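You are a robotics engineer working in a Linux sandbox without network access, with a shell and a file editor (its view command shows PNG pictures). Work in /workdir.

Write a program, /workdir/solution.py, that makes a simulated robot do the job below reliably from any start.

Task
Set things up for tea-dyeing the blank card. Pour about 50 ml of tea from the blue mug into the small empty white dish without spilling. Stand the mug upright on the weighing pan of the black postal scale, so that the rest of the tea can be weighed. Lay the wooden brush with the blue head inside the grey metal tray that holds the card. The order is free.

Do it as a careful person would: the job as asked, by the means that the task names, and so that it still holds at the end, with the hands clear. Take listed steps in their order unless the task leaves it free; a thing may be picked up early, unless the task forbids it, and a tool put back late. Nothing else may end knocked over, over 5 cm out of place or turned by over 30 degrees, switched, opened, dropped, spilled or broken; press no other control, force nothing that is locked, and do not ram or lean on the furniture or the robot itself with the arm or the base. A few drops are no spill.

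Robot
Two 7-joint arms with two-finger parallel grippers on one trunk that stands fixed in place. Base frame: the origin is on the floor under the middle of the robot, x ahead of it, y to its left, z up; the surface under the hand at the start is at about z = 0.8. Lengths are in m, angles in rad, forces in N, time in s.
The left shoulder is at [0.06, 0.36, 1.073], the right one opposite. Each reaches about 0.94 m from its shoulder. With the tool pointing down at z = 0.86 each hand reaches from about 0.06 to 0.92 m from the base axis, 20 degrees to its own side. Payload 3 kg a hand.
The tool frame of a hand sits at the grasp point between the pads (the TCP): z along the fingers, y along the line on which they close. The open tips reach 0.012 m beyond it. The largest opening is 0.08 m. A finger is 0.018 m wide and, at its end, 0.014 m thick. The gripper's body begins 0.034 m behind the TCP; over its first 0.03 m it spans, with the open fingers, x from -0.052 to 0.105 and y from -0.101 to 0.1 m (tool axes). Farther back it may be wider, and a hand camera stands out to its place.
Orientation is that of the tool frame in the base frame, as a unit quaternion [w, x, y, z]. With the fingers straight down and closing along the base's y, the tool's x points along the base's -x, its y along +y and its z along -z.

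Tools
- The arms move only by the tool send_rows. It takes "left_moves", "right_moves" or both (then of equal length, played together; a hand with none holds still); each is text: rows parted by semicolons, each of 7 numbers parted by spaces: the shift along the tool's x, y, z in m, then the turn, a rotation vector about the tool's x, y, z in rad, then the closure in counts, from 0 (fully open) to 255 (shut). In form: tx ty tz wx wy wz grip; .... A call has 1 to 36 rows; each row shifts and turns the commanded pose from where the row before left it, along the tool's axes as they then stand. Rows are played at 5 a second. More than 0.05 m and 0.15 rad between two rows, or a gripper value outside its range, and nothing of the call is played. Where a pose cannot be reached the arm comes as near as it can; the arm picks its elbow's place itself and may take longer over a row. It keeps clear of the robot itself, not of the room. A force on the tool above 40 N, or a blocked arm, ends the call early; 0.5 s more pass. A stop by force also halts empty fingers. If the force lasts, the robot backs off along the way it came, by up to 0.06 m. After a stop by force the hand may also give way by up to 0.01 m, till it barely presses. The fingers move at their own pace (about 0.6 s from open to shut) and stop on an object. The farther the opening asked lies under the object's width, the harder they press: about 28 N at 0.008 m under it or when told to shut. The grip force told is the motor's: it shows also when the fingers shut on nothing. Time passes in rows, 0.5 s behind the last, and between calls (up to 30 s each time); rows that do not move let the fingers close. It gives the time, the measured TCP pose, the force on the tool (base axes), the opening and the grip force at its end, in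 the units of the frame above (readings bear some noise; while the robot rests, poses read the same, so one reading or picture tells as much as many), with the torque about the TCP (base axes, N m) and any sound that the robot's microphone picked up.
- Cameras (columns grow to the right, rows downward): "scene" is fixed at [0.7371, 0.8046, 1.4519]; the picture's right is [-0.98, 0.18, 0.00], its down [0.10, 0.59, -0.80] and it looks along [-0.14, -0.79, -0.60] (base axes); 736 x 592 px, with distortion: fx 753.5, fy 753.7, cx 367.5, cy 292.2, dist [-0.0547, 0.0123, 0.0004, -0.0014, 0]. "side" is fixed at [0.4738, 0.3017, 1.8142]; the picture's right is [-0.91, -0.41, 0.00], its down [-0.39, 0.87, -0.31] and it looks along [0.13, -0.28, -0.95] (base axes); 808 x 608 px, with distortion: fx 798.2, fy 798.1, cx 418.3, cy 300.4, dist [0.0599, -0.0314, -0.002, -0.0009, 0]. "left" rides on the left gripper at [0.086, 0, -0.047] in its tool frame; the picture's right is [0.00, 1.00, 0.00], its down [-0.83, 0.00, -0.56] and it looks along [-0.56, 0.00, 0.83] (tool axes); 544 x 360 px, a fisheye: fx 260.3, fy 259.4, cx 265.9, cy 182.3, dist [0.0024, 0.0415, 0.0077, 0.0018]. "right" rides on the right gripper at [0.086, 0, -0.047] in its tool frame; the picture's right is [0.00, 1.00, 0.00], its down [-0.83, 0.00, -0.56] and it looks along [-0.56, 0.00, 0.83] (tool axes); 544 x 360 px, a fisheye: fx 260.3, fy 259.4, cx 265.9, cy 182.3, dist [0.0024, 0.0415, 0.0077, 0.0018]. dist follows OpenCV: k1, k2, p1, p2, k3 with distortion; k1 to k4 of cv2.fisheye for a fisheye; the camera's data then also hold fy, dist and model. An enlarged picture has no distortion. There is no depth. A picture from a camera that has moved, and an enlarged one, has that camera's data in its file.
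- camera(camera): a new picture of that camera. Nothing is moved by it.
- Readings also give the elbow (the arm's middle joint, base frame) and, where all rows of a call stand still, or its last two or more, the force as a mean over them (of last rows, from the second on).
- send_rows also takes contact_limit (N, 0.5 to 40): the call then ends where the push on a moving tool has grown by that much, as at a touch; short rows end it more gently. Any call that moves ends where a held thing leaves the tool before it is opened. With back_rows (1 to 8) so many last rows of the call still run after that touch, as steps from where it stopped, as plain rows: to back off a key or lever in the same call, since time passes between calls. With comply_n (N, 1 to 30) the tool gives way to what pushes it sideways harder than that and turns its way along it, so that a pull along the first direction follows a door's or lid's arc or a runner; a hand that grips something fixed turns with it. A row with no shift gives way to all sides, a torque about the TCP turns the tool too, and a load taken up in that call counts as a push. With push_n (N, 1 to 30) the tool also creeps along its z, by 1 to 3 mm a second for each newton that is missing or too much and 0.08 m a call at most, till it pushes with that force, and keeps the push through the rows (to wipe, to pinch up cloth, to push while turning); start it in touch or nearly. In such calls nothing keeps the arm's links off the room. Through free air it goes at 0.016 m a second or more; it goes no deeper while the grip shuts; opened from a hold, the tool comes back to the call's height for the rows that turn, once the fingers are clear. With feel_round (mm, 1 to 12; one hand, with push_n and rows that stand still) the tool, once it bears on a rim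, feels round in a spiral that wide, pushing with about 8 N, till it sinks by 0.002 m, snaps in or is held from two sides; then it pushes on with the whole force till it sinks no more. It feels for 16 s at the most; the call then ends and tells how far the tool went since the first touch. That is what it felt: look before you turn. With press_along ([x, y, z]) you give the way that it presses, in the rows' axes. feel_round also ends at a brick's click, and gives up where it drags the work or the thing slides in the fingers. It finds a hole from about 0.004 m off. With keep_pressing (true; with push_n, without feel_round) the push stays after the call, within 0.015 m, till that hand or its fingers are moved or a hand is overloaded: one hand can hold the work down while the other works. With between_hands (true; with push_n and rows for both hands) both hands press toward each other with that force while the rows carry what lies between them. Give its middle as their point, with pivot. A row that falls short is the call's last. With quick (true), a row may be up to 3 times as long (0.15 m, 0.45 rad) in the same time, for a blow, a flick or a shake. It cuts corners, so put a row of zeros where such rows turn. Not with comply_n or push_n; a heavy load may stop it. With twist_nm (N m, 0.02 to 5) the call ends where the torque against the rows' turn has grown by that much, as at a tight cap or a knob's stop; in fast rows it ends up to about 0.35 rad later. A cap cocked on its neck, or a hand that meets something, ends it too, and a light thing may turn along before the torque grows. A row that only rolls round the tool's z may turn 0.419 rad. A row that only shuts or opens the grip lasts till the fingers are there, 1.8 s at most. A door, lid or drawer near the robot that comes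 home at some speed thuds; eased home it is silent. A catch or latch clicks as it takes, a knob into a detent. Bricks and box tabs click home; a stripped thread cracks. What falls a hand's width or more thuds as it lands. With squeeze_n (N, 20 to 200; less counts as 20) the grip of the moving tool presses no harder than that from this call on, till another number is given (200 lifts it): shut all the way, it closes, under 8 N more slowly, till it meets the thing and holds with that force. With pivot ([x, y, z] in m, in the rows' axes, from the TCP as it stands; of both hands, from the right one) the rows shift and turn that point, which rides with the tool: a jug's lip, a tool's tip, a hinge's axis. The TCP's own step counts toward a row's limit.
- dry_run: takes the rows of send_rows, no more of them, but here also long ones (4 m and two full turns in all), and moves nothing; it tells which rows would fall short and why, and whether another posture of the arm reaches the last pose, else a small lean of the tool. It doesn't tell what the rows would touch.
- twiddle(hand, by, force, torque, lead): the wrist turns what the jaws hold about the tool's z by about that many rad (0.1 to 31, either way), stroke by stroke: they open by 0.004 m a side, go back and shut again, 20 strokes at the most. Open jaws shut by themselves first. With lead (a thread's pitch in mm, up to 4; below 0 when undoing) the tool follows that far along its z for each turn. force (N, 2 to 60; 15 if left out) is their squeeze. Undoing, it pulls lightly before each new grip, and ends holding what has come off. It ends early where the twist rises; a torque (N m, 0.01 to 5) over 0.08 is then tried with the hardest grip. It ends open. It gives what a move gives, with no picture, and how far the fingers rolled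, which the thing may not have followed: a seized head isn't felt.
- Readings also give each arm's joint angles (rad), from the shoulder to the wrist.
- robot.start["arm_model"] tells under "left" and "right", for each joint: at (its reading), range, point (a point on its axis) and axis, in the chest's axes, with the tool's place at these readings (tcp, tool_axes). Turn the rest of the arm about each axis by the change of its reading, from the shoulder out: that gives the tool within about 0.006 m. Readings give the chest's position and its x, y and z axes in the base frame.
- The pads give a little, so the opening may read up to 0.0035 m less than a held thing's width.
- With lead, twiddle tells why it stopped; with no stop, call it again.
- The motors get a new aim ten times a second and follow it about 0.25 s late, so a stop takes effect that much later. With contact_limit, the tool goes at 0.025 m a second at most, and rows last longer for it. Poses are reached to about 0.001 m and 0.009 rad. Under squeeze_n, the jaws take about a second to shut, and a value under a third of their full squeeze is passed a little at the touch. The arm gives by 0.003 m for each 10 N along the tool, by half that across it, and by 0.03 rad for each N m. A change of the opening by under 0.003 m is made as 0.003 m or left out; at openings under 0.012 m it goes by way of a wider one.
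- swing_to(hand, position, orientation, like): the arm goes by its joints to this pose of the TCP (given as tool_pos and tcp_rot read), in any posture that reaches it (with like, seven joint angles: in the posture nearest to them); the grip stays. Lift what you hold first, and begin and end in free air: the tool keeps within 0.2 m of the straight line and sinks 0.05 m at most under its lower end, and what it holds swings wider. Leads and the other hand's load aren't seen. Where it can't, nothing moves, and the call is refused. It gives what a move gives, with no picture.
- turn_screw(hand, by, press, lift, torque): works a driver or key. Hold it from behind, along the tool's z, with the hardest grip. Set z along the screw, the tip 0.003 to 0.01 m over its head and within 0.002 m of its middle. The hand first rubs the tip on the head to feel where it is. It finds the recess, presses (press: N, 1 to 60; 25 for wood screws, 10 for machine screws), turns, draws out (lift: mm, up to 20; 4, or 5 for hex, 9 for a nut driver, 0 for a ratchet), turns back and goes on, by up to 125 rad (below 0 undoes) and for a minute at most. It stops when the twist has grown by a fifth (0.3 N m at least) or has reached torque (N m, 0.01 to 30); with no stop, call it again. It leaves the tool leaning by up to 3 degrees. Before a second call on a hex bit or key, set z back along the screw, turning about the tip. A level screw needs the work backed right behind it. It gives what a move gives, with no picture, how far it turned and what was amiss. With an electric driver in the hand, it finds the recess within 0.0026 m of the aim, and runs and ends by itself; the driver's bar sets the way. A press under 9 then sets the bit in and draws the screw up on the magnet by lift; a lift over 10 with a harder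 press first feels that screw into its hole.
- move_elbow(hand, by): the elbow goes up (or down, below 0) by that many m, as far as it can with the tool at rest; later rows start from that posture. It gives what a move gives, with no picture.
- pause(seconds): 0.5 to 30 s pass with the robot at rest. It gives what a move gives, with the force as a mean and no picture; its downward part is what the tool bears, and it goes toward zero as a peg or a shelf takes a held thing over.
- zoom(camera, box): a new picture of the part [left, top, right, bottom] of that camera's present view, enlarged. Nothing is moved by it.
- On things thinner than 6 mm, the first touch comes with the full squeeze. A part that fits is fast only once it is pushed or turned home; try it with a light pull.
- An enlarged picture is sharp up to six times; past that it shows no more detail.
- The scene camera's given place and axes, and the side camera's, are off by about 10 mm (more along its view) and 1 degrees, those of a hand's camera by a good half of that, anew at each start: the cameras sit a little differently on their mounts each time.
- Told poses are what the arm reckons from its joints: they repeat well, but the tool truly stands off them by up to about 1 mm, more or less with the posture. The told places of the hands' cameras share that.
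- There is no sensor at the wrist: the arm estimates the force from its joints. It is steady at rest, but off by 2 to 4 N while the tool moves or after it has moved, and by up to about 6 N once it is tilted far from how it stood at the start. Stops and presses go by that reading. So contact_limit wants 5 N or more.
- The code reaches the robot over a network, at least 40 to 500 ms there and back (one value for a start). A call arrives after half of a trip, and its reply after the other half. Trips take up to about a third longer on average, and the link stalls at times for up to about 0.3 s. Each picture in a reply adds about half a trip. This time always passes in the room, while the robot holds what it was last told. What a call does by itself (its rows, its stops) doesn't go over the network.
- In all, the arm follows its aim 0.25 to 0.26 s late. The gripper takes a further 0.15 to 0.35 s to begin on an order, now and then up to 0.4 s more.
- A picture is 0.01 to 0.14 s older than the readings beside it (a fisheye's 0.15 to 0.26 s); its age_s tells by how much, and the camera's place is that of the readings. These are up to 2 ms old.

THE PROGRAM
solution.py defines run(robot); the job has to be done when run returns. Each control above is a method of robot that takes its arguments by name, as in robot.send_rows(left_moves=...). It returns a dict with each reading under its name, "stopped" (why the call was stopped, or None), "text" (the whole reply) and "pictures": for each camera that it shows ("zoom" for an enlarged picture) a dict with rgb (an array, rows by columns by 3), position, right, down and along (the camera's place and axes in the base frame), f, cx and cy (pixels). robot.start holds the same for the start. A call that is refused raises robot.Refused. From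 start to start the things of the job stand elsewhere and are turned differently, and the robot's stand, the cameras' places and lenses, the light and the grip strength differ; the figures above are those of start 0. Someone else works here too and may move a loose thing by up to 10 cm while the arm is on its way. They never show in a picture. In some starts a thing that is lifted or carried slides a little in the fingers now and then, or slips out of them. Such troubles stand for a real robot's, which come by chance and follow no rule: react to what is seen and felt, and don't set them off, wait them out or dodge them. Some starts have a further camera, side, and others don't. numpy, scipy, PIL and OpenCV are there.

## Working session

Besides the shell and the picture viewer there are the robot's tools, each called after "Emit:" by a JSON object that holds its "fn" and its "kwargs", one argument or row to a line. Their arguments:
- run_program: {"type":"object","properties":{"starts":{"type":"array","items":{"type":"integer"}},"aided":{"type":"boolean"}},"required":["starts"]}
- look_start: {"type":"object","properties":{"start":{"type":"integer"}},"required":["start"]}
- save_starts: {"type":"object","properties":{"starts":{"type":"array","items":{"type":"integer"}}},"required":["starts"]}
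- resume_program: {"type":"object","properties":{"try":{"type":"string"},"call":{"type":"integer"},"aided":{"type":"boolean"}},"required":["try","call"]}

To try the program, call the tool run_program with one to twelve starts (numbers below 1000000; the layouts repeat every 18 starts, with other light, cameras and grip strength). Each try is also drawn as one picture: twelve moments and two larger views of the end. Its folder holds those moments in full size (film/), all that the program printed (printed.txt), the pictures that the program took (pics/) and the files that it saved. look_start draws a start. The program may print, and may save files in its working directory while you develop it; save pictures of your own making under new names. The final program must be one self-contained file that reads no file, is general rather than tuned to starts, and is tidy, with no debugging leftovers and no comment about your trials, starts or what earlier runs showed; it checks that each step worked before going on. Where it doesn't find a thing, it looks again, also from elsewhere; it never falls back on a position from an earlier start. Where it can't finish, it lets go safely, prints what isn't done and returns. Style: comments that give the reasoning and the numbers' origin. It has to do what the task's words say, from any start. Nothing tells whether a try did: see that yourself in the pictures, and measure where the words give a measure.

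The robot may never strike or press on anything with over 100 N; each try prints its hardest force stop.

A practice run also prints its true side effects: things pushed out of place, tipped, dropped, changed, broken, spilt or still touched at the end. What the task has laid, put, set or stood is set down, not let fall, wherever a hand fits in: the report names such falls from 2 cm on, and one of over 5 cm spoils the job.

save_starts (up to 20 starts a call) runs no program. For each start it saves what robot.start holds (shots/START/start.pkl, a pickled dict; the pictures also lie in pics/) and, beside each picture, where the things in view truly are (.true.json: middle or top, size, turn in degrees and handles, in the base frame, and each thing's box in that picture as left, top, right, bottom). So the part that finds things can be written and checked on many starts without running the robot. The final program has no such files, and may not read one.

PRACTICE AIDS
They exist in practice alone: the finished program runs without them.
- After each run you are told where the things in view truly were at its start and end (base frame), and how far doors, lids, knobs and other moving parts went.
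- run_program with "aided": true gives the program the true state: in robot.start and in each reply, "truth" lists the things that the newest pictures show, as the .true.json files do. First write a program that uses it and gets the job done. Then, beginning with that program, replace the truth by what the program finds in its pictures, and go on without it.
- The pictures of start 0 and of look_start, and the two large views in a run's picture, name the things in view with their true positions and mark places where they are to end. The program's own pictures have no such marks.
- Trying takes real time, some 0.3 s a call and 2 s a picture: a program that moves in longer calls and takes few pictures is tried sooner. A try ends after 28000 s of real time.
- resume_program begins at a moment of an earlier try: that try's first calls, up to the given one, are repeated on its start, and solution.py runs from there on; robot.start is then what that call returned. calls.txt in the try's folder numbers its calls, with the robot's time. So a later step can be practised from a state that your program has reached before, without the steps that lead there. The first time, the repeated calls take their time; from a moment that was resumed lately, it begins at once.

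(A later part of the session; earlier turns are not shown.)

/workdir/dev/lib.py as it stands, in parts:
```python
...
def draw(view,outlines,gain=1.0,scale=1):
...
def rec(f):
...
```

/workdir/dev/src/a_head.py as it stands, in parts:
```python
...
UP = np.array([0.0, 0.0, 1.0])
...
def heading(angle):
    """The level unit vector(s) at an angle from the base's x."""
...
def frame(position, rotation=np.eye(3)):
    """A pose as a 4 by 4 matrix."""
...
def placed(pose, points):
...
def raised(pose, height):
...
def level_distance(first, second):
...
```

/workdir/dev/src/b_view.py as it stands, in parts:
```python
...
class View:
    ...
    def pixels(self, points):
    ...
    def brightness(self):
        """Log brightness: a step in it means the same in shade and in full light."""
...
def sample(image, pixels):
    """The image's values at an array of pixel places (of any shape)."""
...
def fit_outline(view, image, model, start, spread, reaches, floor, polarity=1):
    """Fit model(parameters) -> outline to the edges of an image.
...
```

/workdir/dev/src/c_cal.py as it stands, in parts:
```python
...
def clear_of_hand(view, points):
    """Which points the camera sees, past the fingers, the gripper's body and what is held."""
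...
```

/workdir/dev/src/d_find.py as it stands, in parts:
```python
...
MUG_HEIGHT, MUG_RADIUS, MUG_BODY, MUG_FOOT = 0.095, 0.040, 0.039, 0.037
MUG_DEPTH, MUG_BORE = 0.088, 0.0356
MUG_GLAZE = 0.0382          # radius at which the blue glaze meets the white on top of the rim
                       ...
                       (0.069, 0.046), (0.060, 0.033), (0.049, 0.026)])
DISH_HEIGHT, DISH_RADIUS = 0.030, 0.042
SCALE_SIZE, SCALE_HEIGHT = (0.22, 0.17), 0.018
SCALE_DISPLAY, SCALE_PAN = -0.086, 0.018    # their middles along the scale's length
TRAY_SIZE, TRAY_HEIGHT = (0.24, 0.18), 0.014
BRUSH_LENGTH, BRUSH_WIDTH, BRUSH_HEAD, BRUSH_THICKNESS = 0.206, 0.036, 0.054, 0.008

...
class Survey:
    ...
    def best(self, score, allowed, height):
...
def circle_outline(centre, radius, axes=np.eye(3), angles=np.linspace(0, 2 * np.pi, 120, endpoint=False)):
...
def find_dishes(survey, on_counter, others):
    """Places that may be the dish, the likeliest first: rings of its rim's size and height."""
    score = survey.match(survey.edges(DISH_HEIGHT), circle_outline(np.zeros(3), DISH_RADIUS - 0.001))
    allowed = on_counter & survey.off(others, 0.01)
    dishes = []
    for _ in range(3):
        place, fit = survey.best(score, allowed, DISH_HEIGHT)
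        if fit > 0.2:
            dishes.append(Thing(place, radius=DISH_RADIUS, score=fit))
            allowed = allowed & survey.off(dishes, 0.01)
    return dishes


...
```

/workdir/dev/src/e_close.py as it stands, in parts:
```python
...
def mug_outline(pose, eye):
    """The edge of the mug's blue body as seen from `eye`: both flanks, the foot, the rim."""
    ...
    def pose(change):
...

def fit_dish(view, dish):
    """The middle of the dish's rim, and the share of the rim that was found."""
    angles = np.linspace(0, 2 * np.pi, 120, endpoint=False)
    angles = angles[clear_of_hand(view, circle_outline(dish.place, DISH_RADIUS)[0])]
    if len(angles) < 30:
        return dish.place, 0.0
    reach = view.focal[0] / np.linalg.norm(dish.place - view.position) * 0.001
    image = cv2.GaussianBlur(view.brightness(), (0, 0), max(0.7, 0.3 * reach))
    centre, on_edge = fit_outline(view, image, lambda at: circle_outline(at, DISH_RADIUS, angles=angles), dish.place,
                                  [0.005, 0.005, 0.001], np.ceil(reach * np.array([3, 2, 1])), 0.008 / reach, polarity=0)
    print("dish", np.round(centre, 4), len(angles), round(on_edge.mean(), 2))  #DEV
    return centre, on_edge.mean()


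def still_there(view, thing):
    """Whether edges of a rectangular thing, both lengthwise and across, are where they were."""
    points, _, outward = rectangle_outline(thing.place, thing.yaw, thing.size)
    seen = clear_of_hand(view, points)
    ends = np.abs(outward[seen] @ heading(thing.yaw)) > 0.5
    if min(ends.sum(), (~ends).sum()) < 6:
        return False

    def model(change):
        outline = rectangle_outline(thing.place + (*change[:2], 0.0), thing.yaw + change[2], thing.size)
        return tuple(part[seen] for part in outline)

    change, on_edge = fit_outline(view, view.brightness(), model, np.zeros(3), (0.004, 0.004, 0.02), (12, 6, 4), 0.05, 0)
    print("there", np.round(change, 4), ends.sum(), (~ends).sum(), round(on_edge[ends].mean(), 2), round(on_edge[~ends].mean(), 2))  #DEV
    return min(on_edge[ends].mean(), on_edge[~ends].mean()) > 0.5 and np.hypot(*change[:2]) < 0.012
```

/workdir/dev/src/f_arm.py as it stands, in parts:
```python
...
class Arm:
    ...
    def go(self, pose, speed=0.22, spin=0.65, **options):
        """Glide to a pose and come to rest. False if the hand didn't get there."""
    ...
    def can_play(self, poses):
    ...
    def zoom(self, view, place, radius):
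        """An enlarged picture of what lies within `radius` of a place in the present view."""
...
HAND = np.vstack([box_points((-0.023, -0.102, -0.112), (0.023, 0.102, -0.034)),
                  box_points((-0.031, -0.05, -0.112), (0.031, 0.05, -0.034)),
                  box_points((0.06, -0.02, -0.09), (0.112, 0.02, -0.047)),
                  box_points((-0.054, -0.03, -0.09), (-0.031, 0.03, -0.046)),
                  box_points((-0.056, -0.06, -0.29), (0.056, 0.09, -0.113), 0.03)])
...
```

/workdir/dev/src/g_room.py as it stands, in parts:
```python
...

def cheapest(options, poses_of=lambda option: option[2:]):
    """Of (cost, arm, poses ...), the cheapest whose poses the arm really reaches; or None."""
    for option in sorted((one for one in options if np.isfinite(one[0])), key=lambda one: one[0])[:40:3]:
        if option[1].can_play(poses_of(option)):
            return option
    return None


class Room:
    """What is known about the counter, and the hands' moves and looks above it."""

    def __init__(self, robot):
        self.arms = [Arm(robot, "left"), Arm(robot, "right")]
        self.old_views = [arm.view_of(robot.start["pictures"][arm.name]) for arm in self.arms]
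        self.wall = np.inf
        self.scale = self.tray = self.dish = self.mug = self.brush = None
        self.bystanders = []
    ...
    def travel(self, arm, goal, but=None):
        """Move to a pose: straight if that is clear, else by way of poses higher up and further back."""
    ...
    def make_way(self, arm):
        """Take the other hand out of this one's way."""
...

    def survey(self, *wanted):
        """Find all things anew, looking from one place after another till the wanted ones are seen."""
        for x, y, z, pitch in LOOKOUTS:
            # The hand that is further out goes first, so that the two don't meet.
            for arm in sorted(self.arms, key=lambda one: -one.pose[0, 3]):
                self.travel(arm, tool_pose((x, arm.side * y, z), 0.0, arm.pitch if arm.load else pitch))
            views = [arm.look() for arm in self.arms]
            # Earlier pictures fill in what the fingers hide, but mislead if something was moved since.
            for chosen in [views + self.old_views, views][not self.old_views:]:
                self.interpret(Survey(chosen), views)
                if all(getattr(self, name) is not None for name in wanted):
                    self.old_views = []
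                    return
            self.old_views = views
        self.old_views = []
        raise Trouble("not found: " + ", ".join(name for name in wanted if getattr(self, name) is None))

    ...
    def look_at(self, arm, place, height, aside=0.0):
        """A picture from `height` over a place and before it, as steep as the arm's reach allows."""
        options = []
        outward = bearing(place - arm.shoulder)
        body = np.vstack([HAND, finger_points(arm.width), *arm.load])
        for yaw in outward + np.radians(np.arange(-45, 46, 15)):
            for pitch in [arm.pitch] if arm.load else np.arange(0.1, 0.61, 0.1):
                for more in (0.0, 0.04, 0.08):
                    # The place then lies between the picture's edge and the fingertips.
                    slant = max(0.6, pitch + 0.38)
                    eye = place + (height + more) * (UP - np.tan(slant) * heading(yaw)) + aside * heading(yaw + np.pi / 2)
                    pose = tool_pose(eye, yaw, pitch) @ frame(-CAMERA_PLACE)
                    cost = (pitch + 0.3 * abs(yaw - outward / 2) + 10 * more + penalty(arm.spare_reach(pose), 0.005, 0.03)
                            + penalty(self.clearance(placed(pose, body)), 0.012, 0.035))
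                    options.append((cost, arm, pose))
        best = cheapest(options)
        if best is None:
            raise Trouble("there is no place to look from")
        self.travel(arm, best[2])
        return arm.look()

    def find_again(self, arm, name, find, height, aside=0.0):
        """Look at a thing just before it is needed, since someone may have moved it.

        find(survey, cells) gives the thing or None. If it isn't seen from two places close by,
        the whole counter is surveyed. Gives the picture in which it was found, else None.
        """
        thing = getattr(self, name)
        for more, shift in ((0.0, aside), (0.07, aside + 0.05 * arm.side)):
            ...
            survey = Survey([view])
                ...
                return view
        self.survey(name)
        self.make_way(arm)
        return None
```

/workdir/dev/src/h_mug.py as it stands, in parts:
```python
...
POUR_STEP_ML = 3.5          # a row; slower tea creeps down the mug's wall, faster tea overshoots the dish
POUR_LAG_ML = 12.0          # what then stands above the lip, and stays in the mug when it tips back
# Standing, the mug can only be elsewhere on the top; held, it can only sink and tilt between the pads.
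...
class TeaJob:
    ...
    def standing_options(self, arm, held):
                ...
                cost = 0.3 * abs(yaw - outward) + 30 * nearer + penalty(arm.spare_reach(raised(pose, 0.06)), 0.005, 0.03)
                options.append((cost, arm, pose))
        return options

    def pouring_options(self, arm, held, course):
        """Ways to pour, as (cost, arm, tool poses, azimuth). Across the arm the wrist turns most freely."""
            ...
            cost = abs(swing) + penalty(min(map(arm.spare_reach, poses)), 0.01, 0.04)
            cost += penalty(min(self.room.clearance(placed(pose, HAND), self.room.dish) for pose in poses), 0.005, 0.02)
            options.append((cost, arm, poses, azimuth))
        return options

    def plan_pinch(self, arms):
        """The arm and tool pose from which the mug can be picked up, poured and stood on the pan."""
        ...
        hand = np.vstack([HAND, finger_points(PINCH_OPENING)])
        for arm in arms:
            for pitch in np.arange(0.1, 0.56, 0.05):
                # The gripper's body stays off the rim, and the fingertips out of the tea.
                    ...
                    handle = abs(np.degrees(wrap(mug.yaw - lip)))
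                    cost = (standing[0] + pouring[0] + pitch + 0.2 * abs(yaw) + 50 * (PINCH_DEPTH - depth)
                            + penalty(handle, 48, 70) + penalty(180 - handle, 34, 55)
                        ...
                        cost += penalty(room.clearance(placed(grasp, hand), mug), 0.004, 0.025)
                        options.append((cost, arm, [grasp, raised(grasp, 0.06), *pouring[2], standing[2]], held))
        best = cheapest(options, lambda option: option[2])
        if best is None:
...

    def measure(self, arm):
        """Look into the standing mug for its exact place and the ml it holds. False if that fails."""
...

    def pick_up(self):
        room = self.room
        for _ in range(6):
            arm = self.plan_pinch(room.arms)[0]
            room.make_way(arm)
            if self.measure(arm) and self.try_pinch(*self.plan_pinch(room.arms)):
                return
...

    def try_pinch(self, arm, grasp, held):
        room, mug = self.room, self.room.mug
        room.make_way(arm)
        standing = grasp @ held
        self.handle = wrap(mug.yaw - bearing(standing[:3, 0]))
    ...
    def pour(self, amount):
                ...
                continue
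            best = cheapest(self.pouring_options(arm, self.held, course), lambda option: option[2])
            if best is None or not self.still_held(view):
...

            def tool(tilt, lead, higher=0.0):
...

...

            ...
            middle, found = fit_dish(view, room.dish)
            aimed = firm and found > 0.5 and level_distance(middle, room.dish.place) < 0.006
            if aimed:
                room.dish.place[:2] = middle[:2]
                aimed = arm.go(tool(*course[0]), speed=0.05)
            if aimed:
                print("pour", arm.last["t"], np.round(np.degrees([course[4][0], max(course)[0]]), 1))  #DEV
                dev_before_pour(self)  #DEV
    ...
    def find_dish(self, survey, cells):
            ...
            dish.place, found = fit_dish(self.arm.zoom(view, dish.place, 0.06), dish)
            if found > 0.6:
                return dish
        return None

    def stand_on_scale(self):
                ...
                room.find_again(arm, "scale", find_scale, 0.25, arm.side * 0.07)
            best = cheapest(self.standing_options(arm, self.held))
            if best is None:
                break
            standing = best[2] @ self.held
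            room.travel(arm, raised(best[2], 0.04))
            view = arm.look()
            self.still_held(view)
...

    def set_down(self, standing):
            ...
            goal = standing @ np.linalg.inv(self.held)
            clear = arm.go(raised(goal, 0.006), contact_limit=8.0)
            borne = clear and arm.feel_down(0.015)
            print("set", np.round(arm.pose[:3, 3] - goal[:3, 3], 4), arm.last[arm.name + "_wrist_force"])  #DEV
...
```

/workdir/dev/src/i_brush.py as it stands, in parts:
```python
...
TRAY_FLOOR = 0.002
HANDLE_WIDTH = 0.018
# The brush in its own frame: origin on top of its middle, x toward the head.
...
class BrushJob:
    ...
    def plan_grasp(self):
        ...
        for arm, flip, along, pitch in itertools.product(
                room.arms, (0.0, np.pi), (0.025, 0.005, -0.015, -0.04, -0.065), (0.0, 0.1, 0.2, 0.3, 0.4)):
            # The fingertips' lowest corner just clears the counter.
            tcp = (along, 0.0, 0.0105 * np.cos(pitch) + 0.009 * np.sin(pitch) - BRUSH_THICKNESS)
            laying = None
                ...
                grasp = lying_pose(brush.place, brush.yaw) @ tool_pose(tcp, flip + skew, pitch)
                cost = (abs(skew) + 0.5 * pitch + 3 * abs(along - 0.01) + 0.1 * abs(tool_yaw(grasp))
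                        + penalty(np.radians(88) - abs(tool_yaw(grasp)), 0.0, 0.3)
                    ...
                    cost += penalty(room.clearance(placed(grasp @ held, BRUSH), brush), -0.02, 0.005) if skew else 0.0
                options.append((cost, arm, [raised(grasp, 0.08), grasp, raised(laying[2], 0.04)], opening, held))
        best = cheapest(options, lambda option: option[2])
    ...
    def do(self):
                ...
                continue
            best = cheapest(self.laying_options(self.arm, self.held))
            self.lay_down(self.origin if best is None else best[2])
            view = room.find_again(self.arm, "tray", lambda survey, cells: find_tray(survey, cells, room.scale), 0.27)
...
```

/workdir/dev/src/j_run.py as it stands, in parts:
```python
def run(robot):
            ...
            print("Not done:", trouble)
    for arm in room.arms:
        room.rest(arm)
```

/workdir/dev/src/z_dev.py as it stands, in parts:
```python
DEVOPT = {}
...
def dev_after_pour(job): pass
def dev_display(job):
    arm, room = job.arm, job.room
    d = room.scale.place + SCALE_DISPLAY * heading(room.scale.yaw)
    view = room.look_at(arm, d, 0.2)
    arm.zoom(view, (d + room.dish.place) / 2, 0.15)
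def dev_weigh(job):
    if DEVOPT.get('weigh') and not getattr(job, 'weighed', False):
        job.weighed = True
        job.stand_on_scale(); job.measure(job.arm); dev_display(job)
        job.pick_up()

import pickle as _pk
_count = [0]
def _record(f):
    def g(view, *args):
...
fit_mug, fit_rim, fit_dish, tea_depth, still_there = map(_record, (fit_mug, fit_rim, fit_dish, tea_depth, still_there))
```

View /workdir/dev/m.png

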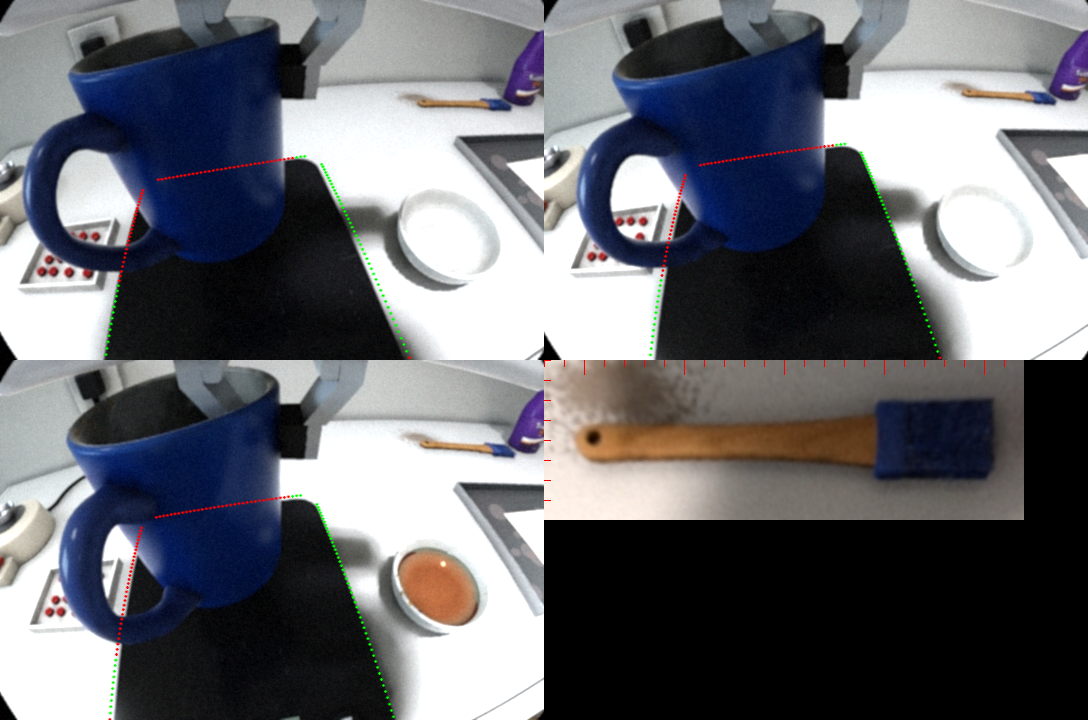

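```bash
cd /workdir/dev/src; python3 - <<'E'
d=open('d_find.py').read()
d=d.replace("MUG_DEPTH, MUG_BORE = 0.088, 0.0356","MUG_DEPTH, MUG_BORE = 0.0885, 0.0343").replace("0.206, 0.036, 0.054, 0.008","0.206, 0.036, 0.058, 0.008")
d=d.replace("DISH_HEIGHT, DISH_RADIUS = 0.030, 0.042","DISH_HEIGHT, DISH_RADIUS = 0.030, 0.042\nDISH_RIDGE = 0.0412         # radius of the top of its rim")
d=d.replace("circle_outline(np.zeros(3), DISH_RADIUS - 0.001)","circle_outline(np.zeros(3), DISH_RIDGE)")
open('d_find.py','w').write(d)
e=open('e_close.py').read()
old=e[e.index("def fit_dish"):e.index("def still_there")]
e=e.replace(old,'''def fit_dish(view, dish):
    """The middle of the dish's rim, and for each point of the rim in sight whether it was found."""
    angles = np.linspace(0, 2 * np.pi, 120, endpoint=False)
    angles = angles[clear_of_hand(view, circle_outline(dish.place, DISH_RADIUS)[0])]
    if len(angles) < 20:
        return dish.place, np.zeros(0, bool)
    reach = view.focal[0] / np.linalg.norm(dish.place - view.position) * 0.001
    image = cv2.GaussianBlur(view.brightness(), (0, 0), max(0.7, 0.3 * reach))
    centre, on_edge = fit_outline(view, image, lambda at: circle_outline(at, DISH_RIDGE, angles=angles), dish.place,
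                                  [0.005, 0.005, 1e-5], np.ceil(reach * np.array([5, 4, 3])), 0.008 / reach, polarity=0)
    print("dish", np.round(centre, 4), len(angles), round(on_edge.mean(), 2))  #DEV
    return centre, on_edge


''')
open('e_close.py','w').write(e)
g=open('g_room.py').read()
old=g[g.index("def cheapest"):g.index("class Room")]
g=g.replace(old,'')
g=g.replace('''    def survey(self, *wanted):''','''    def cheapest(self, options):
        """Of (cost, arm, poses, ...), the cheapest whose poses the arm really reaches; or None."""
        for option in sorted((one for one in options if np.isfinite(one[0])), key=lambda one: one[0])[:40:3]:
            self.make_way(option[1])
            if option[1].can_play(option[2]):
                return option
        return None

    def survey(self, *wanted):''')
g=g.replace("options.append((cost, arm, pose))\n        best = cheapest(options)","options.append((cost, arm, [pose]))\n        best = self.cheapest(options)").replace("self.travel(arm, best[2])","self.travel(arm, best[2][0])")
g=g.replace("            if found > 0.6:\n","            if found.sum() > 70:\n")
g=g.replace("        self.survey(name)\n        self.make_way(arm)\n","        self.survey(name)\n")
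open('g_room.py','w').write(g)
h=open('h_mug.py').read()
h=h.replace("options.append((cost, arm, pose))","options.append((cost, arm, [pose]))")
h=h.replace("placed(pose, HAND), self.room.dish) for pose in poses), 0.005, 0.02)","placed(pose, HAND), self.room.mug) for pose in poses), 0.003, 0.015)")
h=h.replace("*pouring[2], standing[2]]","*pouring[2], *standing[2]]")
h=h.replace("cheapest(options, lambda option: option[2])","room.cheapest(options)")
h=h.replace("cheapest(self.pouring_options(arm, self.held, course), lambda option: option[2])","room.cheapest(self.pouring_options(arm, self.held, course))")
h=h.replace("best = cheapest(self.standing","best = room.cheapest(self.standing")
h=h.replace('''            standing = best[2] @ self.held
            room.travel(arm, raised(best[2], 0.04))
''','''            standing = best[2][0] @ self.held
            # A little to one side, the mug hides less of the scale.
            room.travel(arm, frame(0.04 * standing[:3, 0] + 0.04 * UP) @ best[2][0])
''')
h=h.replace("            clear = arm.go(raised(goal, 0.006), contact_limit=8.0)\n","            clear = arm.go(raised(goal, 0.02), speed=0.1) and arm.go(raised(goal, 0.006), contact_limit=8.0)\n")
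h=h.replace("cost = (standing[0] + pouring[0] + pitch","cost = (level_distance(arm.pose[:3, 3], mug.place) + standing[0] + pouring[0] + pitch")
h=h.replace('''            arm = self.plan_pinch(room.arms)[0]
            room.make_way(arm)
            if self.measure(arm) and self.try_pinch(*self.plan_pinch(room.arms)):''','''            if self.measure(self.plan_pinch()[0]) and self.try_pinch(*self.plan_pinch()):''')
h=h.replace("    def pick_up(self):\n        room = self.room\n","    def pick_up(self):\n")
h=h.replace("def plan_pinch(self, arms):","def plan_pinch(self):").replace("        for arm in arms:\n","        for arm in room.arms:\n")
h=h.replace("        room, mug = self.room, self.room.mug\n        room.make_way(arm)\n","        room, mug = self.room, self.room.mug\n")
h=h.replace('''            aimed = firm and found > 0.5 and level_distance(middle, room.dish.place) < 0.006
            if aimed:
                room.dish.place[:2] = middle[:2]
                aimed = arm.go(tool(*course[0]), speed=0.05)
            if aimed:
''','''            moved = found.size > 0 and (found.mean() < 0.4 or level_distance(middle, room.dish.place) > 0.008)
            aimed = firm and not moved and arm.go(tool(*course[0]), speed=0.05)
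            if aimed:
''')
h=h.replace("            if found > 0.6:\n","            if found.sum() > 60:\n")
h=h.replace("POUR_LAG_ML = 12.0","POUR_LAG_ML = 17.0")
open('h_mug.py','w').write(h)
b=open('i_brush.py').read()
b=b.replace("options.append((cost, arm, pose))","options.append((cost, arm, [pose]))").replace("raised(laying[2], 0.04)]","*laying[2]]")
b=b.replace("cheapest(options, lambda option: option[2])","room.cheapest(options)").replace("best = cheapest(self.lay","best = room.cheapest(self.lay").replace("else best[2])","else best[2][0])")
b=b.replace("        room.make_way(arm)\n","")
b=b.replace("(0.025, 0.005, -0.015, -0.04, -0.065)","(0.025, 0.005, -0.015, -0.04, -0.07)").replace("3 * abs(along - 0.01)","3 * abs(along + 0.01)")
b=b.replace("0.0105 * np.cos(pitch)","0.0125 * np.cos(pitch)").replace("HANDLE_WIDTH = 0.018","HANDLE_WIDTH = 0.02")
b=b.replace("cost = (abs(skew) +","cost = (level_distance(arm.pose[:3, 3], brush.place) + abs(skew) +")
open('i_brush.py','w').write(b)
z=open('z_dev.py').read()
old=z[z.index("def dev_display"):z.index("def dev_weigh")]
z=z.replace(old,'''def dev_display(job):
    if not DEVOPT.get('display'): return
    arm, room = job.arm, job.room
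    d = room.scale.place + SCALE_DISPLAY * heading(room.scale.yaw)
    view = room.look_at(arm, (d + room.dish.place) / 2 + [0.05, 0, 0], 0.25)
    ims = []
    for c, hx, hy, r in ((d, 0.018, 0.04, 0.05), (room.dish.place - 0.02 * UP, 0.08, 0.08, 0.11)):
        z = arm.zoom(view, c, r)
        P = c + np.stack(np.meshgrid(np.linspace(hx, -hx, int(200 * hx / hy)), np.linspace(hy, -hy, 200), [0.0], indexing='ij'), -1)[:, :, 0]
        im = sample(z.rgb, z.pixels(P))
        ims.append(np.clip(im / np.percentile(im, 90) * 220, 0, 255).astype(np.uint8))
    job.shown = getattr(job, 'shown', 0) + 1
    cv2.imwrite('display%d.png' % job.shown, np.vstack(ims)[..., ::-1])
''')
open('z_dev.py','w').write(z)
E
cat > ../disp.py <<'E'
import sys,glob,cv2,numpy as np,re
ims=[]
for n in eval(sys.argv[1]):
    d=glob.glob('/workdir/runs/%03d_*'%n)
    if not d: continue
    for f in sorted(glob.glob(d[0]+'/**/display*.png',recursive=True)):
        im=cv2.imread(f); cv2.putText(im,d[0].split('/')[-1].replace('_start',' s'),(2,105),0,0.5,(0,0,255),1,cv2.LINE_AA); ims.append(im)
while len(ims)%6: ims.append(ims[0]*0)
cv2.imwrite('/workdir/dev/m.png',np.vstack([np.hstack(ims[i:i+6]) for i in range(0,len(ims),6)]))
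E
echo 'print("-"*3000, file=open("pad.txt","w"))' > /dev/null; ../build.sh "DEVOPT.update(record=True,display=True)"
```

```text
1406 /workdir/solution.py
```

Emit:
{"fn": "run_program", "kwargs": {
  "starts": [2,3,4,23]
}}

```text
start 2: the program ran to its end; ended at 140 s after 76 calls; force stops 0; side effects: none; picture: runs/014_start2/film.png
truly, at the start (base frame, m): mug middle [0.824, 0.06, 0.847], turned -66.0 degrees; dye dish middle [0.629, 0.007, 0.815], turned 94.0 degrees; postal scale pan top [0.615, 0.17, 0.818], turned -90.0 degrees; paste brush middle [0.801, -0.206, 0.806], turned -74.0 degrees; dyeing tray top [0.545, -0.185, 0.802], turned 83.0 degrees; spray bottle trigger middle [0.817, -0.369, 0.98], turned to -0.0 degrees (shut 0.0, open 20.0); sponge middle [0.54, -0.4, 0.816]; postal scale middle [0.597, 0.17, 0.809], turned -90.0 degrees; spray bottle middle [0.817, -0.4, 0.912], turned -90.0 degrees; dyeing tray middle [0.545, -0.185, 0.807], turned 83.0 degrees; blank dyeing card middle [0.545, -0.185, 0.802], turned 86.0 degrees; postal scale tare button middle [0.511, 0.115, 0.819], slid to -0.0 (shut 0.0, open 0.002); wax pellet middle [0.579, 0.351, 0.805], turned -39.0 degrees; wax pellet middle [0.601, 0.354, 0.805], turned 29.0 degrees; wax pellet middle [0.619, 0.356, 0.805], turned 97.0 degrees; wax pellet middle [0.621, 0.372, 0.805], turned 80.0 degrees
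truly, at the end (base frame, m): mug middle [0.625, 0.154, 0.865], turned -58.0 degrees; dye dish middle [0.629, 0.007, 0.815], turned 94.0 degrees; postal scale pan top [0.615, 0.17, 0.818], turned -90.0 degrees; paste brush middle [0.546, -0.176, 0.808], turned 57.0 degrees; dyeing tray top [0.545, -0.185, 0.802], turned 83.0 degrees; bee seal die middle [0.5, 0.46, 0.844], turned -90.0 degrees; sponge middle [0.54, -0.4, 0.816]; stone tile middle [0.51, 0.57, 0.804], turned -90.0 degrees; dyeing tray middle [0.545, -0.185, 0.807], turned 83.0 degrees; blank dyeing card middle [0.545, -0.185, 0.802], turned 86.0 degrees; wax pellet middle [0.584, 0.407, 0.805], turned -90.0 degrees; wax pellet middle [0.583, 0.392, 0.805], turned -73.0 degrees; wax pellet middle [0.581, 0.373, 0.805], turned -56.0 degrees; wax pellet middle [0.597, 0.404, 0.805], turned -22.0 degrees; wax pellet middle [0.579, 0.351, 0.805], turned -39.0 degrees; wax pellet middle [0.597, 0.389, 0.805], turned -5.0 degrees
truly, parts that move: spray bottle trigger turns from 0 (shut) to 20 (open) degrees: -0 at the start, -0 to -0 on the way, -0 at the end; postal scale tare button slides from 0 (shut) to 2 (open) mm: -0 at the start, -0 to -0 on the way, -0 at the end; right supply cupboard door turns from 0 (shut) to 108 (open) degrees: 0 at the start, 0 to 0 on the way, 0 at the end
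dish [0.6295 0.0062 0.83  ] 120 0.81
wall 0.894 scale (0.596 0.170 0) tray (0.544 -0.180 82) dish (0.629 0.006 0) mug (0.823 0.078 -68) brush (0.802 -0.204 -73) ['(0.844 -0.424 0)', '(0.543 -0.398 0)']
pinch left 0.74 [0.804 0.045 0.879] [ 0.21 -0.12 -0.97]
again mug (array([0.8239, 0.0757, 0.895 ]), -68, 0.72)
rim [0.8183 0.0759 0.896 ] 0.92
level 0.0395 0.069
volume 181.0
pinch left 0.36 [0.799 0.043 0.879] [ 0.17 -0.1  -0.98]
mugfit [-0.8  0.6  0.8] [ 0.2 -0.1] 51 0.84
mugfit [-0.7  0.8  0.7] [ 0. -0.] 49 0.73
pinched 0.0063
mugfit [-0.6 -2.   0.1] [0.7 1.4] 49 0.8
  held [-36.9   1.9 -16.2] [-2.   0.8] 0.006
dish [0.6311 0.0079 0.83  ] 120 0.78
again dish (array([0.6311, 0.0079, 0.83  ]), 0, 0.68)
mugfit [0.  0.6 0.2] [-0.2 -0.3] 49 0.73
  held [-36.9   1.3 -16.4] [-1.7  0.7] 0.006
mugfit [-0.  -0.3 -0.4] [0.2 0. ] 49 0.76
  held [-36.9   1.6 -16. ] [-38.4   0.2] 0.006
dish [0.6305 0.0051 0.83  ] 73 0.82
pour 47.3 [49.  60.5]
detour [0.021 0.025 0.025 0.025]
mugfit [ 0.2 -0.5 -0.6] [0.5 0.4] 49 0.8
  held [-37.1   2.1 -15.4] [-0.4  0.3] 0.006
there [-0.0015  0.0022 -0.006 ] 6 63 1.0 0.75
stopped left 73.3 stopped in row 8 (left hand): the force on the tool changed by as much as was asked; the commanded pose now lies on the row's line, as far along as th [0.6009 0.1346 0.8977] [0.0, -1.6, -3.1]
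set [ 0.0009 -0.001   0.0001] [0.0, -1.6, -3.1]
again mug (array([0.6177, 0.1692, 0.913 ]), -56, 0.79)
rim [0.6163 0.1696 0.9135] 0.83
level 0.0528 0.057
volume 132.1
poured 49.0
grasp right 1.59 [ 0.782 -0.137  0.815] yaw -63 pitch 0.3 0.045
again brush (array([ 0.8013, -0.203 ,  0.808 ]), -73, 1.88)
grasp right 1.16 [ 0.781 -0.136  0.814] yaw -63 pitch 0.2 0.045
stopped right 104.2 stopped in row 8 (right hand): the force on the tool changed by as much as was asked; the commanded pose now lies on the row's line, as far along as t [ 0.7814 -0.1358  0.8138] [1.9, 2.1, 0.8]
touch [ 0.0005  0.0002 -0.0002] [1.9, 2.1, 0.8]
up [-0.0001 -0.0004  0.0008] [2.7, 0.8, 0.3]
shut 0.0166
detour [0.017 0.02  0.021 0.023]
stopped right 124.9 stopped in row 6 (right hand): the force on the tool changed by as much as was asked; the commanded pose now lies on the row's line, as far along as t [ 0.5061 -0.2386  0.817 ] [-0.3, 0.4, 2.5]
lay [0.0002 0.0001 0.001 ] 0.0165 [-0.3, 0.4, 2.5]
again tray (array([ 0.544, -0.182,  0.814]), 84, 0.84)
laid (array([ 0.5489, -0.1754,  0.808 ]), 57, 0.0131)

start 3: the program ran to its end; ended at 138 s after 91 calls; force stops 0; side effects: none; picture: runs/014_start3/film.png
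truly, at the start (base frame, m): mug middle [0.801, 0.057, 0.847], turned -19.0 degrees; dye dish middle [0.58, 0.134, 0.815], turned -90.0 degrees; postal scale pan top [0.628, 0.274, 0.818], turned -90.0 degrees; paste brush middle [0.833, -0.129, 0.806], turned 156.0 degrees; dyeing tray top [0.61, -0.046, 0.802], turned -90.0 degrees; postal scale tare button middle [0.524, 0.219, 0.819], slid to -0.0 (shut 0.0, open 0.002); postal scale middle [0.61, 0.274, 0.809], turned -90.0 degrees; spray bottle trigger middle [0.83, -0.266, 0.98], turned to -0.0 degrees (shut 0.0, open 20.0); wax pellet middle [0.629, 0.401, 0.805], turned -39.0 degrees; sponge middle [0.59, -0.35, 0.816]; wax pellet middle [0.651, 0.404, 0.805], turned 29.0 degrees; wax pellet middle [0.631, 0.423, 0.805], turned -56.0 degrees; wax pellet middle [0.669, 0.406, 0.805], turned 97.0 degrees; wax pellet middle [0.649, 0.424, 0.805], turned 12.0 degrees; spray bottle middle [0.83, -0.297, 0.912], turned -90.0 degrees; wax pellet middle [0.633, 0.442, 0.805], turned -73.0 degrees
truly, at the end (base frame, m): mug middle [0.64, 0.266, 0.865], turned -29.0 degrees; dye dish middle [0.58, 0.134, 0.815], turned -90.0 degrees; postal scale pan top [0.628, 0.274, 0.818], turned -90.0 degrees; paste brush middle [0.601, -0.034, 0.808], turned 115.0 degrees; dyeing tray top [0.61, -0.046, 0.802], turned -90.0 degrees; bee seal die middle [0.55, 0.51, 0.844], turned -90.0 degrees; sponge middle [0.59, -0.35, 0.816]; stone tile middle [0.56, 0.62, 0.804], turned -90.0 degrees; wax pellet middle [0.631, 0.423, 0.805], turned -56.0 degrees; wax pellet middle [0.633, 0.442, 0.805], turned -73.0 degrees; wax pellet middle [0.634, 0.457, 0.805], turned -90.0 degrees; wax pellet middle [0.629, 0.401, 0.805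], turned -39.0 degrees; postal scale tare button middle [0.524, 0.219, 0.819], slid to -0.0 (shut 0.0, open 0.002); wax pellet middle [0.647, 0.454, 0.805], turned -22.0 degrees; wax pellet middle [0.647, 0.439, 0.805], turned -5.0 degrees; wax pellet middle [0.649, 0.424, 0.805], turned 12.0 degrees
truly, parts that move: postal scale tare button slides from 0 (shut) to 2 (open) mm: -0 at the start, -0 to -0 on the way, -0 at the end; spray bottle trigger turns from 0 (shut) to 20 (open) degrees: -0 at the start, -0 to -0 on the way, -0 at the end; right supply cupboard door turns from 0 (shut) to 108 (open) degrees: 0 at the start, 0 to 0 on the way, 0 at the end
 [1.9 1.5] 49 0.8
  held [-37.1   1.7 -15.4] [-2.3  2.3] 0.0053
dish [0.5802 0.1358 0.83  ] 120 0.62
again dish (array([0.5802, 0.1358, 0.83  ]), 0, 0.75)
mugfit [-0.2  0.1 -0.2] [ 0.1 -0. ] 49 0.86
  held [-36.9   1.6 -15.2] [-1.7  2.5] 0.0053
mugfit [-0.2  0.1 -0.4] [-0.2 -0.1] 49 0.86
  held [-36.7   1.5 -14.8] [-39.  -0.] 0.0053
dish [0.5781 0.1347 0.83  ] 74 0.76
pour 44.1 [49.7 61.1]
detour [0.021 0.025 0.025 0.025]
mugfit [ 0.  -0.3 -0.2] [0.4 0.1] 49 0.8
  held [-36.7   1.8 -14.6] [0.  0.5] 0.0053
there [-0.0017  0.0019  0.014 ] 14 67 1.0 0.7
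stopped left 68.4 stopped in row 7 (left hand): the force on the tool changed by as much as was asked; the commanded pose now lies on the row's line, as far along as th [0.6169 0.2382 0.898 ] [0.5, 0.6, -3.2]
set [ 0.0002  0.0002 -0.0004] [0.5, 0.6, -3.2]
again mug (array([0.6239, 0.2752, 0.913 ]), -12, 0.87)
rim [0.6262 0.2749 0.9121] 0.68
level 0.0545 0.051
volume 125.6
poured 51.7
grasp right 1.19 [ 0.832 -0.129  0.814] yaw -24 pitch 0.2 0.042
again brush (array([ 0.8371, -0.1311,  0.808 ]), 156, 1.83)
grasp right 0.74 [ 0.833 -0.129  0.814] yaw -24 pitch 0.2 0.042
stopped right 92.8 stopped in row 9 (right hand): the force on the tool changed by as much as was asked; the commanded pose now lies on the row's line, as far along as t [ 0.8319 -0.1291  0.8142] [-1.2, 2.7, 0.8]
touch [-0.0006  0.      0.0002] [-1.2, 2.7, 0.8]
up [-0.0005  0.      0.001 ] [-1.7, 3.1, 0.5]
shut 0.0192
stopped right 96.8 stopped in row 5 (right hand): the held thing left the tool; the commanded pose is now the measured one [ 0.8319 -0.1291  0.8499] [0.3, 3.4, 0.2]
grasp right 0.7 [ 0.833 -0.129  0.814] yaw -24 pitch 0.2 0.042
again brush (array([ 0.8398, -0.1338,  0.808 ]), 156, 1.85)
grasp right 0.74 [ 0.835 -0.132  0.814] yaw -24 pitch 0.2 0.042
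stopped right 110.4 stopped in row 9 (right hand): the force on the tool changed by as much as was asked; the commanded pose now lies on the row's line, as far along as t [ 0.8357 -0.1318  0.8141] [-1.7, 1.3, 3.0]
touch [ 0.0005 -0.      0.0001] [-1.7, 1.3, 3.0]
up [ 0.0008 -0.0002  0.0011] [-1.7, 1.4, 2.2]
shut 0.0189
stopped right 122.5 stopped in row 5 (right hand): the force on the tool changed by as much as was asked; the commanded pose now lies on the row's line, as far along as t [ 0.6044 -0.0408  0.8187] [-1.2, 2.6, 3.0]
lay [0.0005 0.0007 0.0027] 0.017 [-1.2, 2.6, 3.0]
again tray (array([ 0.606, -0.046,  0.814]), -90, 0.84)
laid (array([ 0.6024, -0.0363,  0.808 ]), 115, 0.0092)

start 4: the program ran to its end; ended at 158 s after 79 calls; force stops 0; side effects: none; picture: runs/014_start4/film.png
truly, at the start (base frame, m): mug middle [0.81, -0.167, 0.847], turned 153.0 degrees; dye dish middle [0.53, 0.045, 0.815], turned -90.0 degrees; postal scale pan top [0.578, 0.185, 0.818], turned -90.0 degrees; paste brush middle [0.71, -0.215, 0.806], turned -90.0 degrees; dyeing tray top [0.56, -0.135, 0.802], turned -90.0 degrees; spray bottle trigger middle [0.78, -0.354, 0.98], turned to -0.0 degrees (shut 0.0, open 20.0); postal scale middle [0.56, 0.185, 0.809], turned -90.0 degrees; sponge middle [0.54, -0.35, 0.816]; postal scale tare button middle [0.474, 0.13, 0.819], slid to -0.0 (shut 0.0, open 0.002); spray bottle middle [0.78, -0.385, 0.912], turned -90.0 degrees; wax pellet middle [0.579, 0.401, 0.805], turned -39.0 degrees; wax pellet middle [0.601, 0.404, 0.805], turned 29.0 degrees; dyeing tray middle [0.56, -0.135, 0.807], turned -90.0 degrees; blank dyeing card middle [0.56, -0.135, 0.802], turned -87.0 degrees; wax pellet middle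 [0.619, 0.406, 0.805], turned 97.0 degrees; paste tin middle [0.79, 0.265, 0.811], turned -90.0 degrees
truly, at the end (base frame, m): mug middle [0.563, 0.178, 0.865], turned -157.0 degrees; dye dish middle [0.53, 0.045, 0.815], turned -90.0 degrees; postal scale pan top [0.578, 0.185, 0.818], turned -90.0 degrees; paste brush middle [0.556, -0.133, 0.808], turned 65.0 degrees; dyeing tray top [0.56, -0.135, 0.802], turned -90.0 degrees; bee seal die middle [0.5, 0.51, 0.844], turned -90.0 degrees; sponge middle [0.54, -0.35, 0.816]; wax pellet middle [0.581, 0.423, 0.805], turned -56.0 degrees; wax pellet middle [0.583, 0.442, 0.805], turned -73.0 degrees; wax pellet middle [0.584, 0.457, 0.805], turned -90.0 degrees; wax pellet middle [0.579, 0.401, 0.805], turned -39.0 degrees; stone tile middle [0.51, 0.62, 0.804], turned -90.0 degrees; wax pellet middle [0.597, 0.454, 0.805], turned -22.0 degrees; wax pellet middle [0.597, 0.439, 0.805], turned -5.0 degrees; wax pellet middle [0.599, 0.424, 0.805], turned 12.0 degrees; wax pellet tray middle [0.6, 0.43, 0.806], turned -90.0 degrees
truly, parts that move: spray bottle trigger turns from 0 (shut) to 20 (open) degrees: -0 at the start, -0 to -0 on the way, -0 at the end; postal scale tare button slides from 0 (shut) to 2 (open) mm: -0 at the start, -0 to -0 on the way, -0 at the end; right supply cupboard door turns from 0 (shut) to 108 (open) degrees: 0 at the start, 0 to 0 on the way, 0 at the end
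152) brush (0.708 -0.219 -89) ['(0.817 -0.430 0)', '(0.538 -0.351 0)']
dish [0.5296 0.0447 0.83  ] 120 0.59
wall 0.880 scale (0.558 0.182 0) tray (0.556 -0.134 -90) dish (0.530 0.045 0) mug (0.831 -0.178 -20) brush (0.707 -0.219 -89) ['(0.816 -0.425 0)', '(0.537 -0.351 0)']
pinch right 0.9 [ 0.831 -0.14   0.879] [ 0.39  0.   -0.92]
again mug (array([ 0.8294, -0.1755,  0.895 ]), 156, 0.64)
rim [ 0.8279 -0.1751  0.8945] 0.69
level 0.0405 0.06
volume 177.3
pinch right 0.49 [ 0.828 -0.137  0.879] [ 0.39  0.   -0.92]
mugfit [-0.  -1.   1.9] [-0.2  0.1] 42 0.86
mugfit [ 0.4 -1.8 -0.2] [-0.  -0.1] 10 0.8
pinched 0.0059
mugfit [-0.3  0.2  3.9] [0.7 4.5] 10 0.5
  held [-37.8  -0.4 -19.7] [-5.2  0.6] 0.0059
detour [0.017 0.016 0.018 0.022]
dish [0.5322 0.0458 0.83  ] 120 0.71
again dish (array([0.5322, 0.0458, 0.83  ]), 0, 0.7)
mugfit [-0.3  0.2 -2.8] [ 0.2 -1.3] 9 0.56
  held [-37.4  -0.5 -17. ] [-3.3  1. ] 0.0059
mugfit [-0.3  0.4 -1. ] [-1.3 -0.4] 10 0.7
  held [-37.   -0.9 -16. ] [-39.1  -0.9] 0.0059
dish [0.5279 0.0442 0.83  ] 29 0.83
pour 66.9 [49.7 61.1]
detour [0.022 0.025 0.025 0.025]
mugfit [-0.6  0.2 -1.6] [-2.2 -0.8] 9 1.0
  held [-36.4  -1.2 -14.5] [ 1.  -2.2] 0.0056
there [0.0044 0.0024 0.0119] 12 64 0.92 0.66
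stopped right 93.2 stopped in row 8 (right hand): the force on the tool changed by as much as was asked; the commanded pose now lies on the row's line, as far along as t [0.5484 0.206  0.8982] [0.0, 0.7, -2.8]
set [-0.0004 -0.0003 -0.0003] [0.0, 0.7, -2.8]
again mug (array([0.5814, 0.186 , 0.913 ]), -156, 0.85)
rim [0.5814 0.1859 0.9129] 0.94
level 0.053 0.049
volume 131.2
poured 46.2
grasp right 1.37 [ 0.707 -0.204  0.812] yaw -69 pitch 0.0 0.05
again brush (array([ 0.7091, -0.2144,  0.808 ]), -90, 1.88)
grasp right 1.04 [ 0.709 -0.199  0.812] yaw -70 pitch 0.0 0.05
stopped right 124.1 stopped in row 8 (right hand): the force on the tool changed by as much as was asked; the commanded pose now lies on the row's line, as far along as t [ 0.7092 -0.1987  0.8128] [0.4, 0.7, 1.5]
touch [0.0002 0.0007 0.0003] [0.4, 0.7, 1.5]
up [0.0003 0.0006 0.0013] [0.4, 0.9, 1.1]
shut 0.0162
stopped right 142.6 stopped in row 7 (right hand): the force on the tool changed by as much as was asked; the commanded pose now lies on the row's line, as far along as t [ 0.5494 -0.1474  0.8161] [-0.6, -0.5, 0.8]
lay [-0.0003  0.0002  0.0016] 0.0162 [-0.6, -0.5, 0.8]
again tray (array([ 0.554, -0.144,  0.814]), -90, 0.84)
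laid (array([ 0.5544, -0.1352,  0.808 ]), 65, 0.0102)

start 23: the program ran to its end; ended at 138 s after 81 calls; force stops 0; side effects: none; picture: runs/014_start23/film.png
truly, at the start (base frame, m): mug middle [0.732, 0.075, 0.847], turned 96.0 degrees; dye dish middle [0.48, 0.136, 0.815], turned -90.0 degrees; postal scale pan top [0.528, 0.276, 0.818], turned -90.0 degrees; paste brush middle [0.728, -0.109, 0.806], turned 9.0 degrees; dyeing tray top [0.51, -0.044, 0.802], turned -90.0 degrees; postal scale middle [0.51, 0.276, 0.809], turned -90.0 degrees; spray bottle trigger middle [0.73, -0.264, 0.98], turned to -0.0 degrees (shut 0.0, open 20.0); wax pellet middle [0.529, 0.401, 0.805], turned -39.0 degrees; wax pellet middle [0.551, 0.404, 0.805], turned 29.0 degrees; wax pellet middle [0.569, 0.406, 0.805], turned 97.0 degrees; postal scale tare button middle [0.424, 0.221, 0.819], slid to -0.0 (shut 0.0, open 0.002); wax pellet middle [0.531, 0.423, 0.805], turned -56.0 degrees; wax pellet middle [0.549, 0.424, 0.805], turned 12.0 degrees; wax pellet middle [0.571, 0.422, 0.805], turned 80.0 degrees; wax pellet tray middle [0.55, 0.43, 0.806], turned -90.0 degrees; wax pellet middle [0.547, 0.439, 0.805], turned -5.0 degrees
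truly, at the end (base frame, m): mug middle [0.512, 0.285, 0.865], turned 143.0 degrees; dye dish middle [0.48, 0.136, 0.815], turned -90.0 degrees; postal scale pan top [0.528, 0.276, 0.818], turned -90.0 degrees; paste brush middle [0.506, -0.044, 0.808], turned 65.0 degrees; dyeing tray top [0.51, -0.044, 0.802], turned -90.0 degrees; bee seal die middle [0.45, 0.51, 0.844], turned -90.0 degrees; sponge middle [0.49, -0.35, 0.816]; wax pellet middle [0.533, 0.442, 0.805], turned -73.0 degrees; wax pellet middle [0.531, 0.423, 0.805], turned -56.0 degrees; wax pellet middle [0.534, 0.457, 0.805], turned -90.0 degrees; wax pellet middle [0.529, 0.401, 0.805], turned -39.0 degrees; wax pellet middle [0.547, 0.454, 0.805], turned -22.0 degrees; wax pellet middle [0.547, 0.439, 0.805], turned -5.0 degrees; wax pellet middle [0.549, 0.424, 0.805], turned 12.0 degrees; wax pellet tray middle [0.55, 0.43, 0.806], turned -90.0 degrees; wax pellet middle [0.551, 0.404, 0.805], turned 29.0 degrees
truly, parts that move: spray bottle trigger turns from 0 (shut) to 20 (open) degrees: -0 at the start, -0 to -0 on the way, -0 at the end; postal scale tare button slides from 0 (shut) to 2 (open) mm: -0 at the start, -0 to -0 on the way, -0 at the end; right supply cupboard door turns from 0 (shut) to 108 (open) degrees: 0 at the start, 0 to 0 on the way, 0 at the end
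 [0.4828 0.1362 0.83  ] 120 0.98
wall 0.846 scale (0.510 0.274 0) tray (0.506 -0.044 -90) dish (0.483 0.136 0) mug (0.740 0.061 104) brush (0.728 -0.111 8) ['(0.759 -0.320 0)', '(0.489 -0.348 0)']
pinch left 0.58 [0.708 0.04  0.879] [ 0.06 -0.08 -1.  ]
again mug (array([0.7409, 0.0573, 0.895 ]), 100, 0.51)
rim [0.7362 0.0569 0.8947] 1.0
level 0.0388 0.064
volume 183.8
pinch left 0.31 [0.703 0.038 0.879] [ 0.05 -0.09 -1.  ]
mugfit [-1.2  0.5 -0. ] [-0.2  0.2] 49 0.92
mugfit [-1.2 -0.  -0.8] [0.  0.4] 48 0.9
pinched 0.0046
mugfit [-0.8 -2.6 -0.5] [0.2 2.3] 49 0.92
  held [-36.8   2.3 -14.6] [-2.9  0.1] 0.0045
dish [0.4808 0.138  0.83  ] 120 0.46
dish [0.4964 0.0127 0.83  ] 120 0.26
again dish None
dish [0.4827 0.1365 0.83  ] 120 0.73
again dish (array([0.4827, 0.1365, 0.83  ]), 0, 0.59)
mugfit [ 0.4 -0.3 -0.3] [0.3 0.2] 49 0.92
  held [-37.2   2.7 -14.3] [-2.5  0.6] 0.0045
mugfit [-0.6  0.2 -0.2] [-0.3 -0.2] 48 0.92
  held [-36.6   2.4 -14.1] [-37.9  -0.3] 0.0045
dish [0.4822 0.1357 0.83  ] 26 0.85
pour 52.2 [48.5 60. ]
detour [0.02  0.025 0.025 0.025]
mugfit [ 0.3 -0.7 -0.5] [0.3 0.5] 48 0.92
  held [-36.9   3.2 -13.6] [-0.6  0.4] 0.0045
there [-0.0003  0.0034 -0.0073] 11 67 1.0 0.7
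stopped left 77.9 stopped in row 7 (left hand): the force on the tool changed by as much as was asked; the commanded pose now lies on the row's line, as far along as th [0.5186 0.2379 0.898 ] [0.9, -0.5, -2.7]
set [ 0.0004 -0.0004 -0.0014] [0.9, -0.5, -2.7]
again mug (array([0.5294, 0.2749, 0.913 ]), 144, 0.71)
rim [0.5288 0.2745 0.9132] 1.0
level 0.0503 0.054
volume 141.3
poured 42.5
grasp right 0.94 [ 0.713 -0.113  0.812] yaw 8 pitch 0.0 0.042
again brush (array([ 0.7275, -0.1088,  0.808 ]), 9, 1.78)
grasp right 0.58 [ 0.713 -0.111  0.812] yaw 9 pitch 0.0 0.042
stopped right 105.2 stopped in row 8 (right hand): the force on the tool changed by as much as was asked; the commanded pose now lies on the row's line, as far along as t [ 0.7122 -0.1107  0.813 ] [-1.5, -0.7, 1.6]
touch [-0.0004  0.0004  0.0005] [-1.5, -0.7, 1.6]
up [-0.0007  0.0006  0.0015] [-1.3, -0.4, 0.7]
shut 0.0163
detour [0.019 0.02  0.021 0.023]
stopped right 122.6 stopped in row 6 (right hand): the force on the tool changed by as much as was asked; the commanded pose now lies on the row's line, as far along as t [ 0.5006 -0.0574  0.8163] [0.1, 0.2, 2.3]
lay [0.0009 0.0002 0.0018] 0.0162 [0.1, 0.2, 2.3]
again tray (array([ 0.506, -0.052,  0.814]), -90, 0.82)
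laid (array([ 0.5059, -0.0457,  0.808 ]), 64, 0.013)
```

```bash
cd /workdir/dev; cat >> src/z_dev.py <<'E'
import builtins as _b
def print(*a, **k):
    with open('log.txt', 'a') as f: _b.print(*a, file=f)
    if a and str(a[0]).startswith('Not done'): _b.print(*a)
E
cat > disp.py <<'E'
import sys,glob,cv2,numpy as np,re
ims=[]
for d in sorted(glob.glob('/workdir/runs/%03d_*'%int(sys.argv[1])),key=lambda d:int(d.split('start')[-1])):
    for f in sorted(glob.glob(d+'/**/display*.png',recursive=True)):
        im=cv2.imread(f); cv2.putText(im,d.split('/')[-1].replace('_start',' s'),(2,105),0,0.5,(0,0,255),1,cv2.LINE_AA); ims.append(im)
while len(ims)%6 and len(ims)>6: ims.append(ims[0]*0)
cv2.imwrite('/workdir/dev/m.png',np.vstack([np.hstack(ims[i:i+6]) for i in range(0,len(ims),6)]))
E
python3 disp.py 14; grep -h "^level\|^volume" ../runs/014_start3/printed.txt
python3 - <<'E'
from lib import *
# tea level in all saved start pictures is too coarse; list fills from the runs instead
R=sorted(glob.glob('/workdir/runs/014_start4/**/rec*fit_mug.pkl',recursive=True)); ims=[]
for r in R[1:5]:
    v,a=rec(r); ims.append(draw(v,[mug_outline(a[0],v.position)[0]],1.5)[::-1,::-1][:,150:])
cv2.imwrite('m2.png',np.hstack(ims[:3]))
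E
```

```text
level 0.0405 0.07
volume 177.3
level 0.0545 0.051
volume 125.6
```

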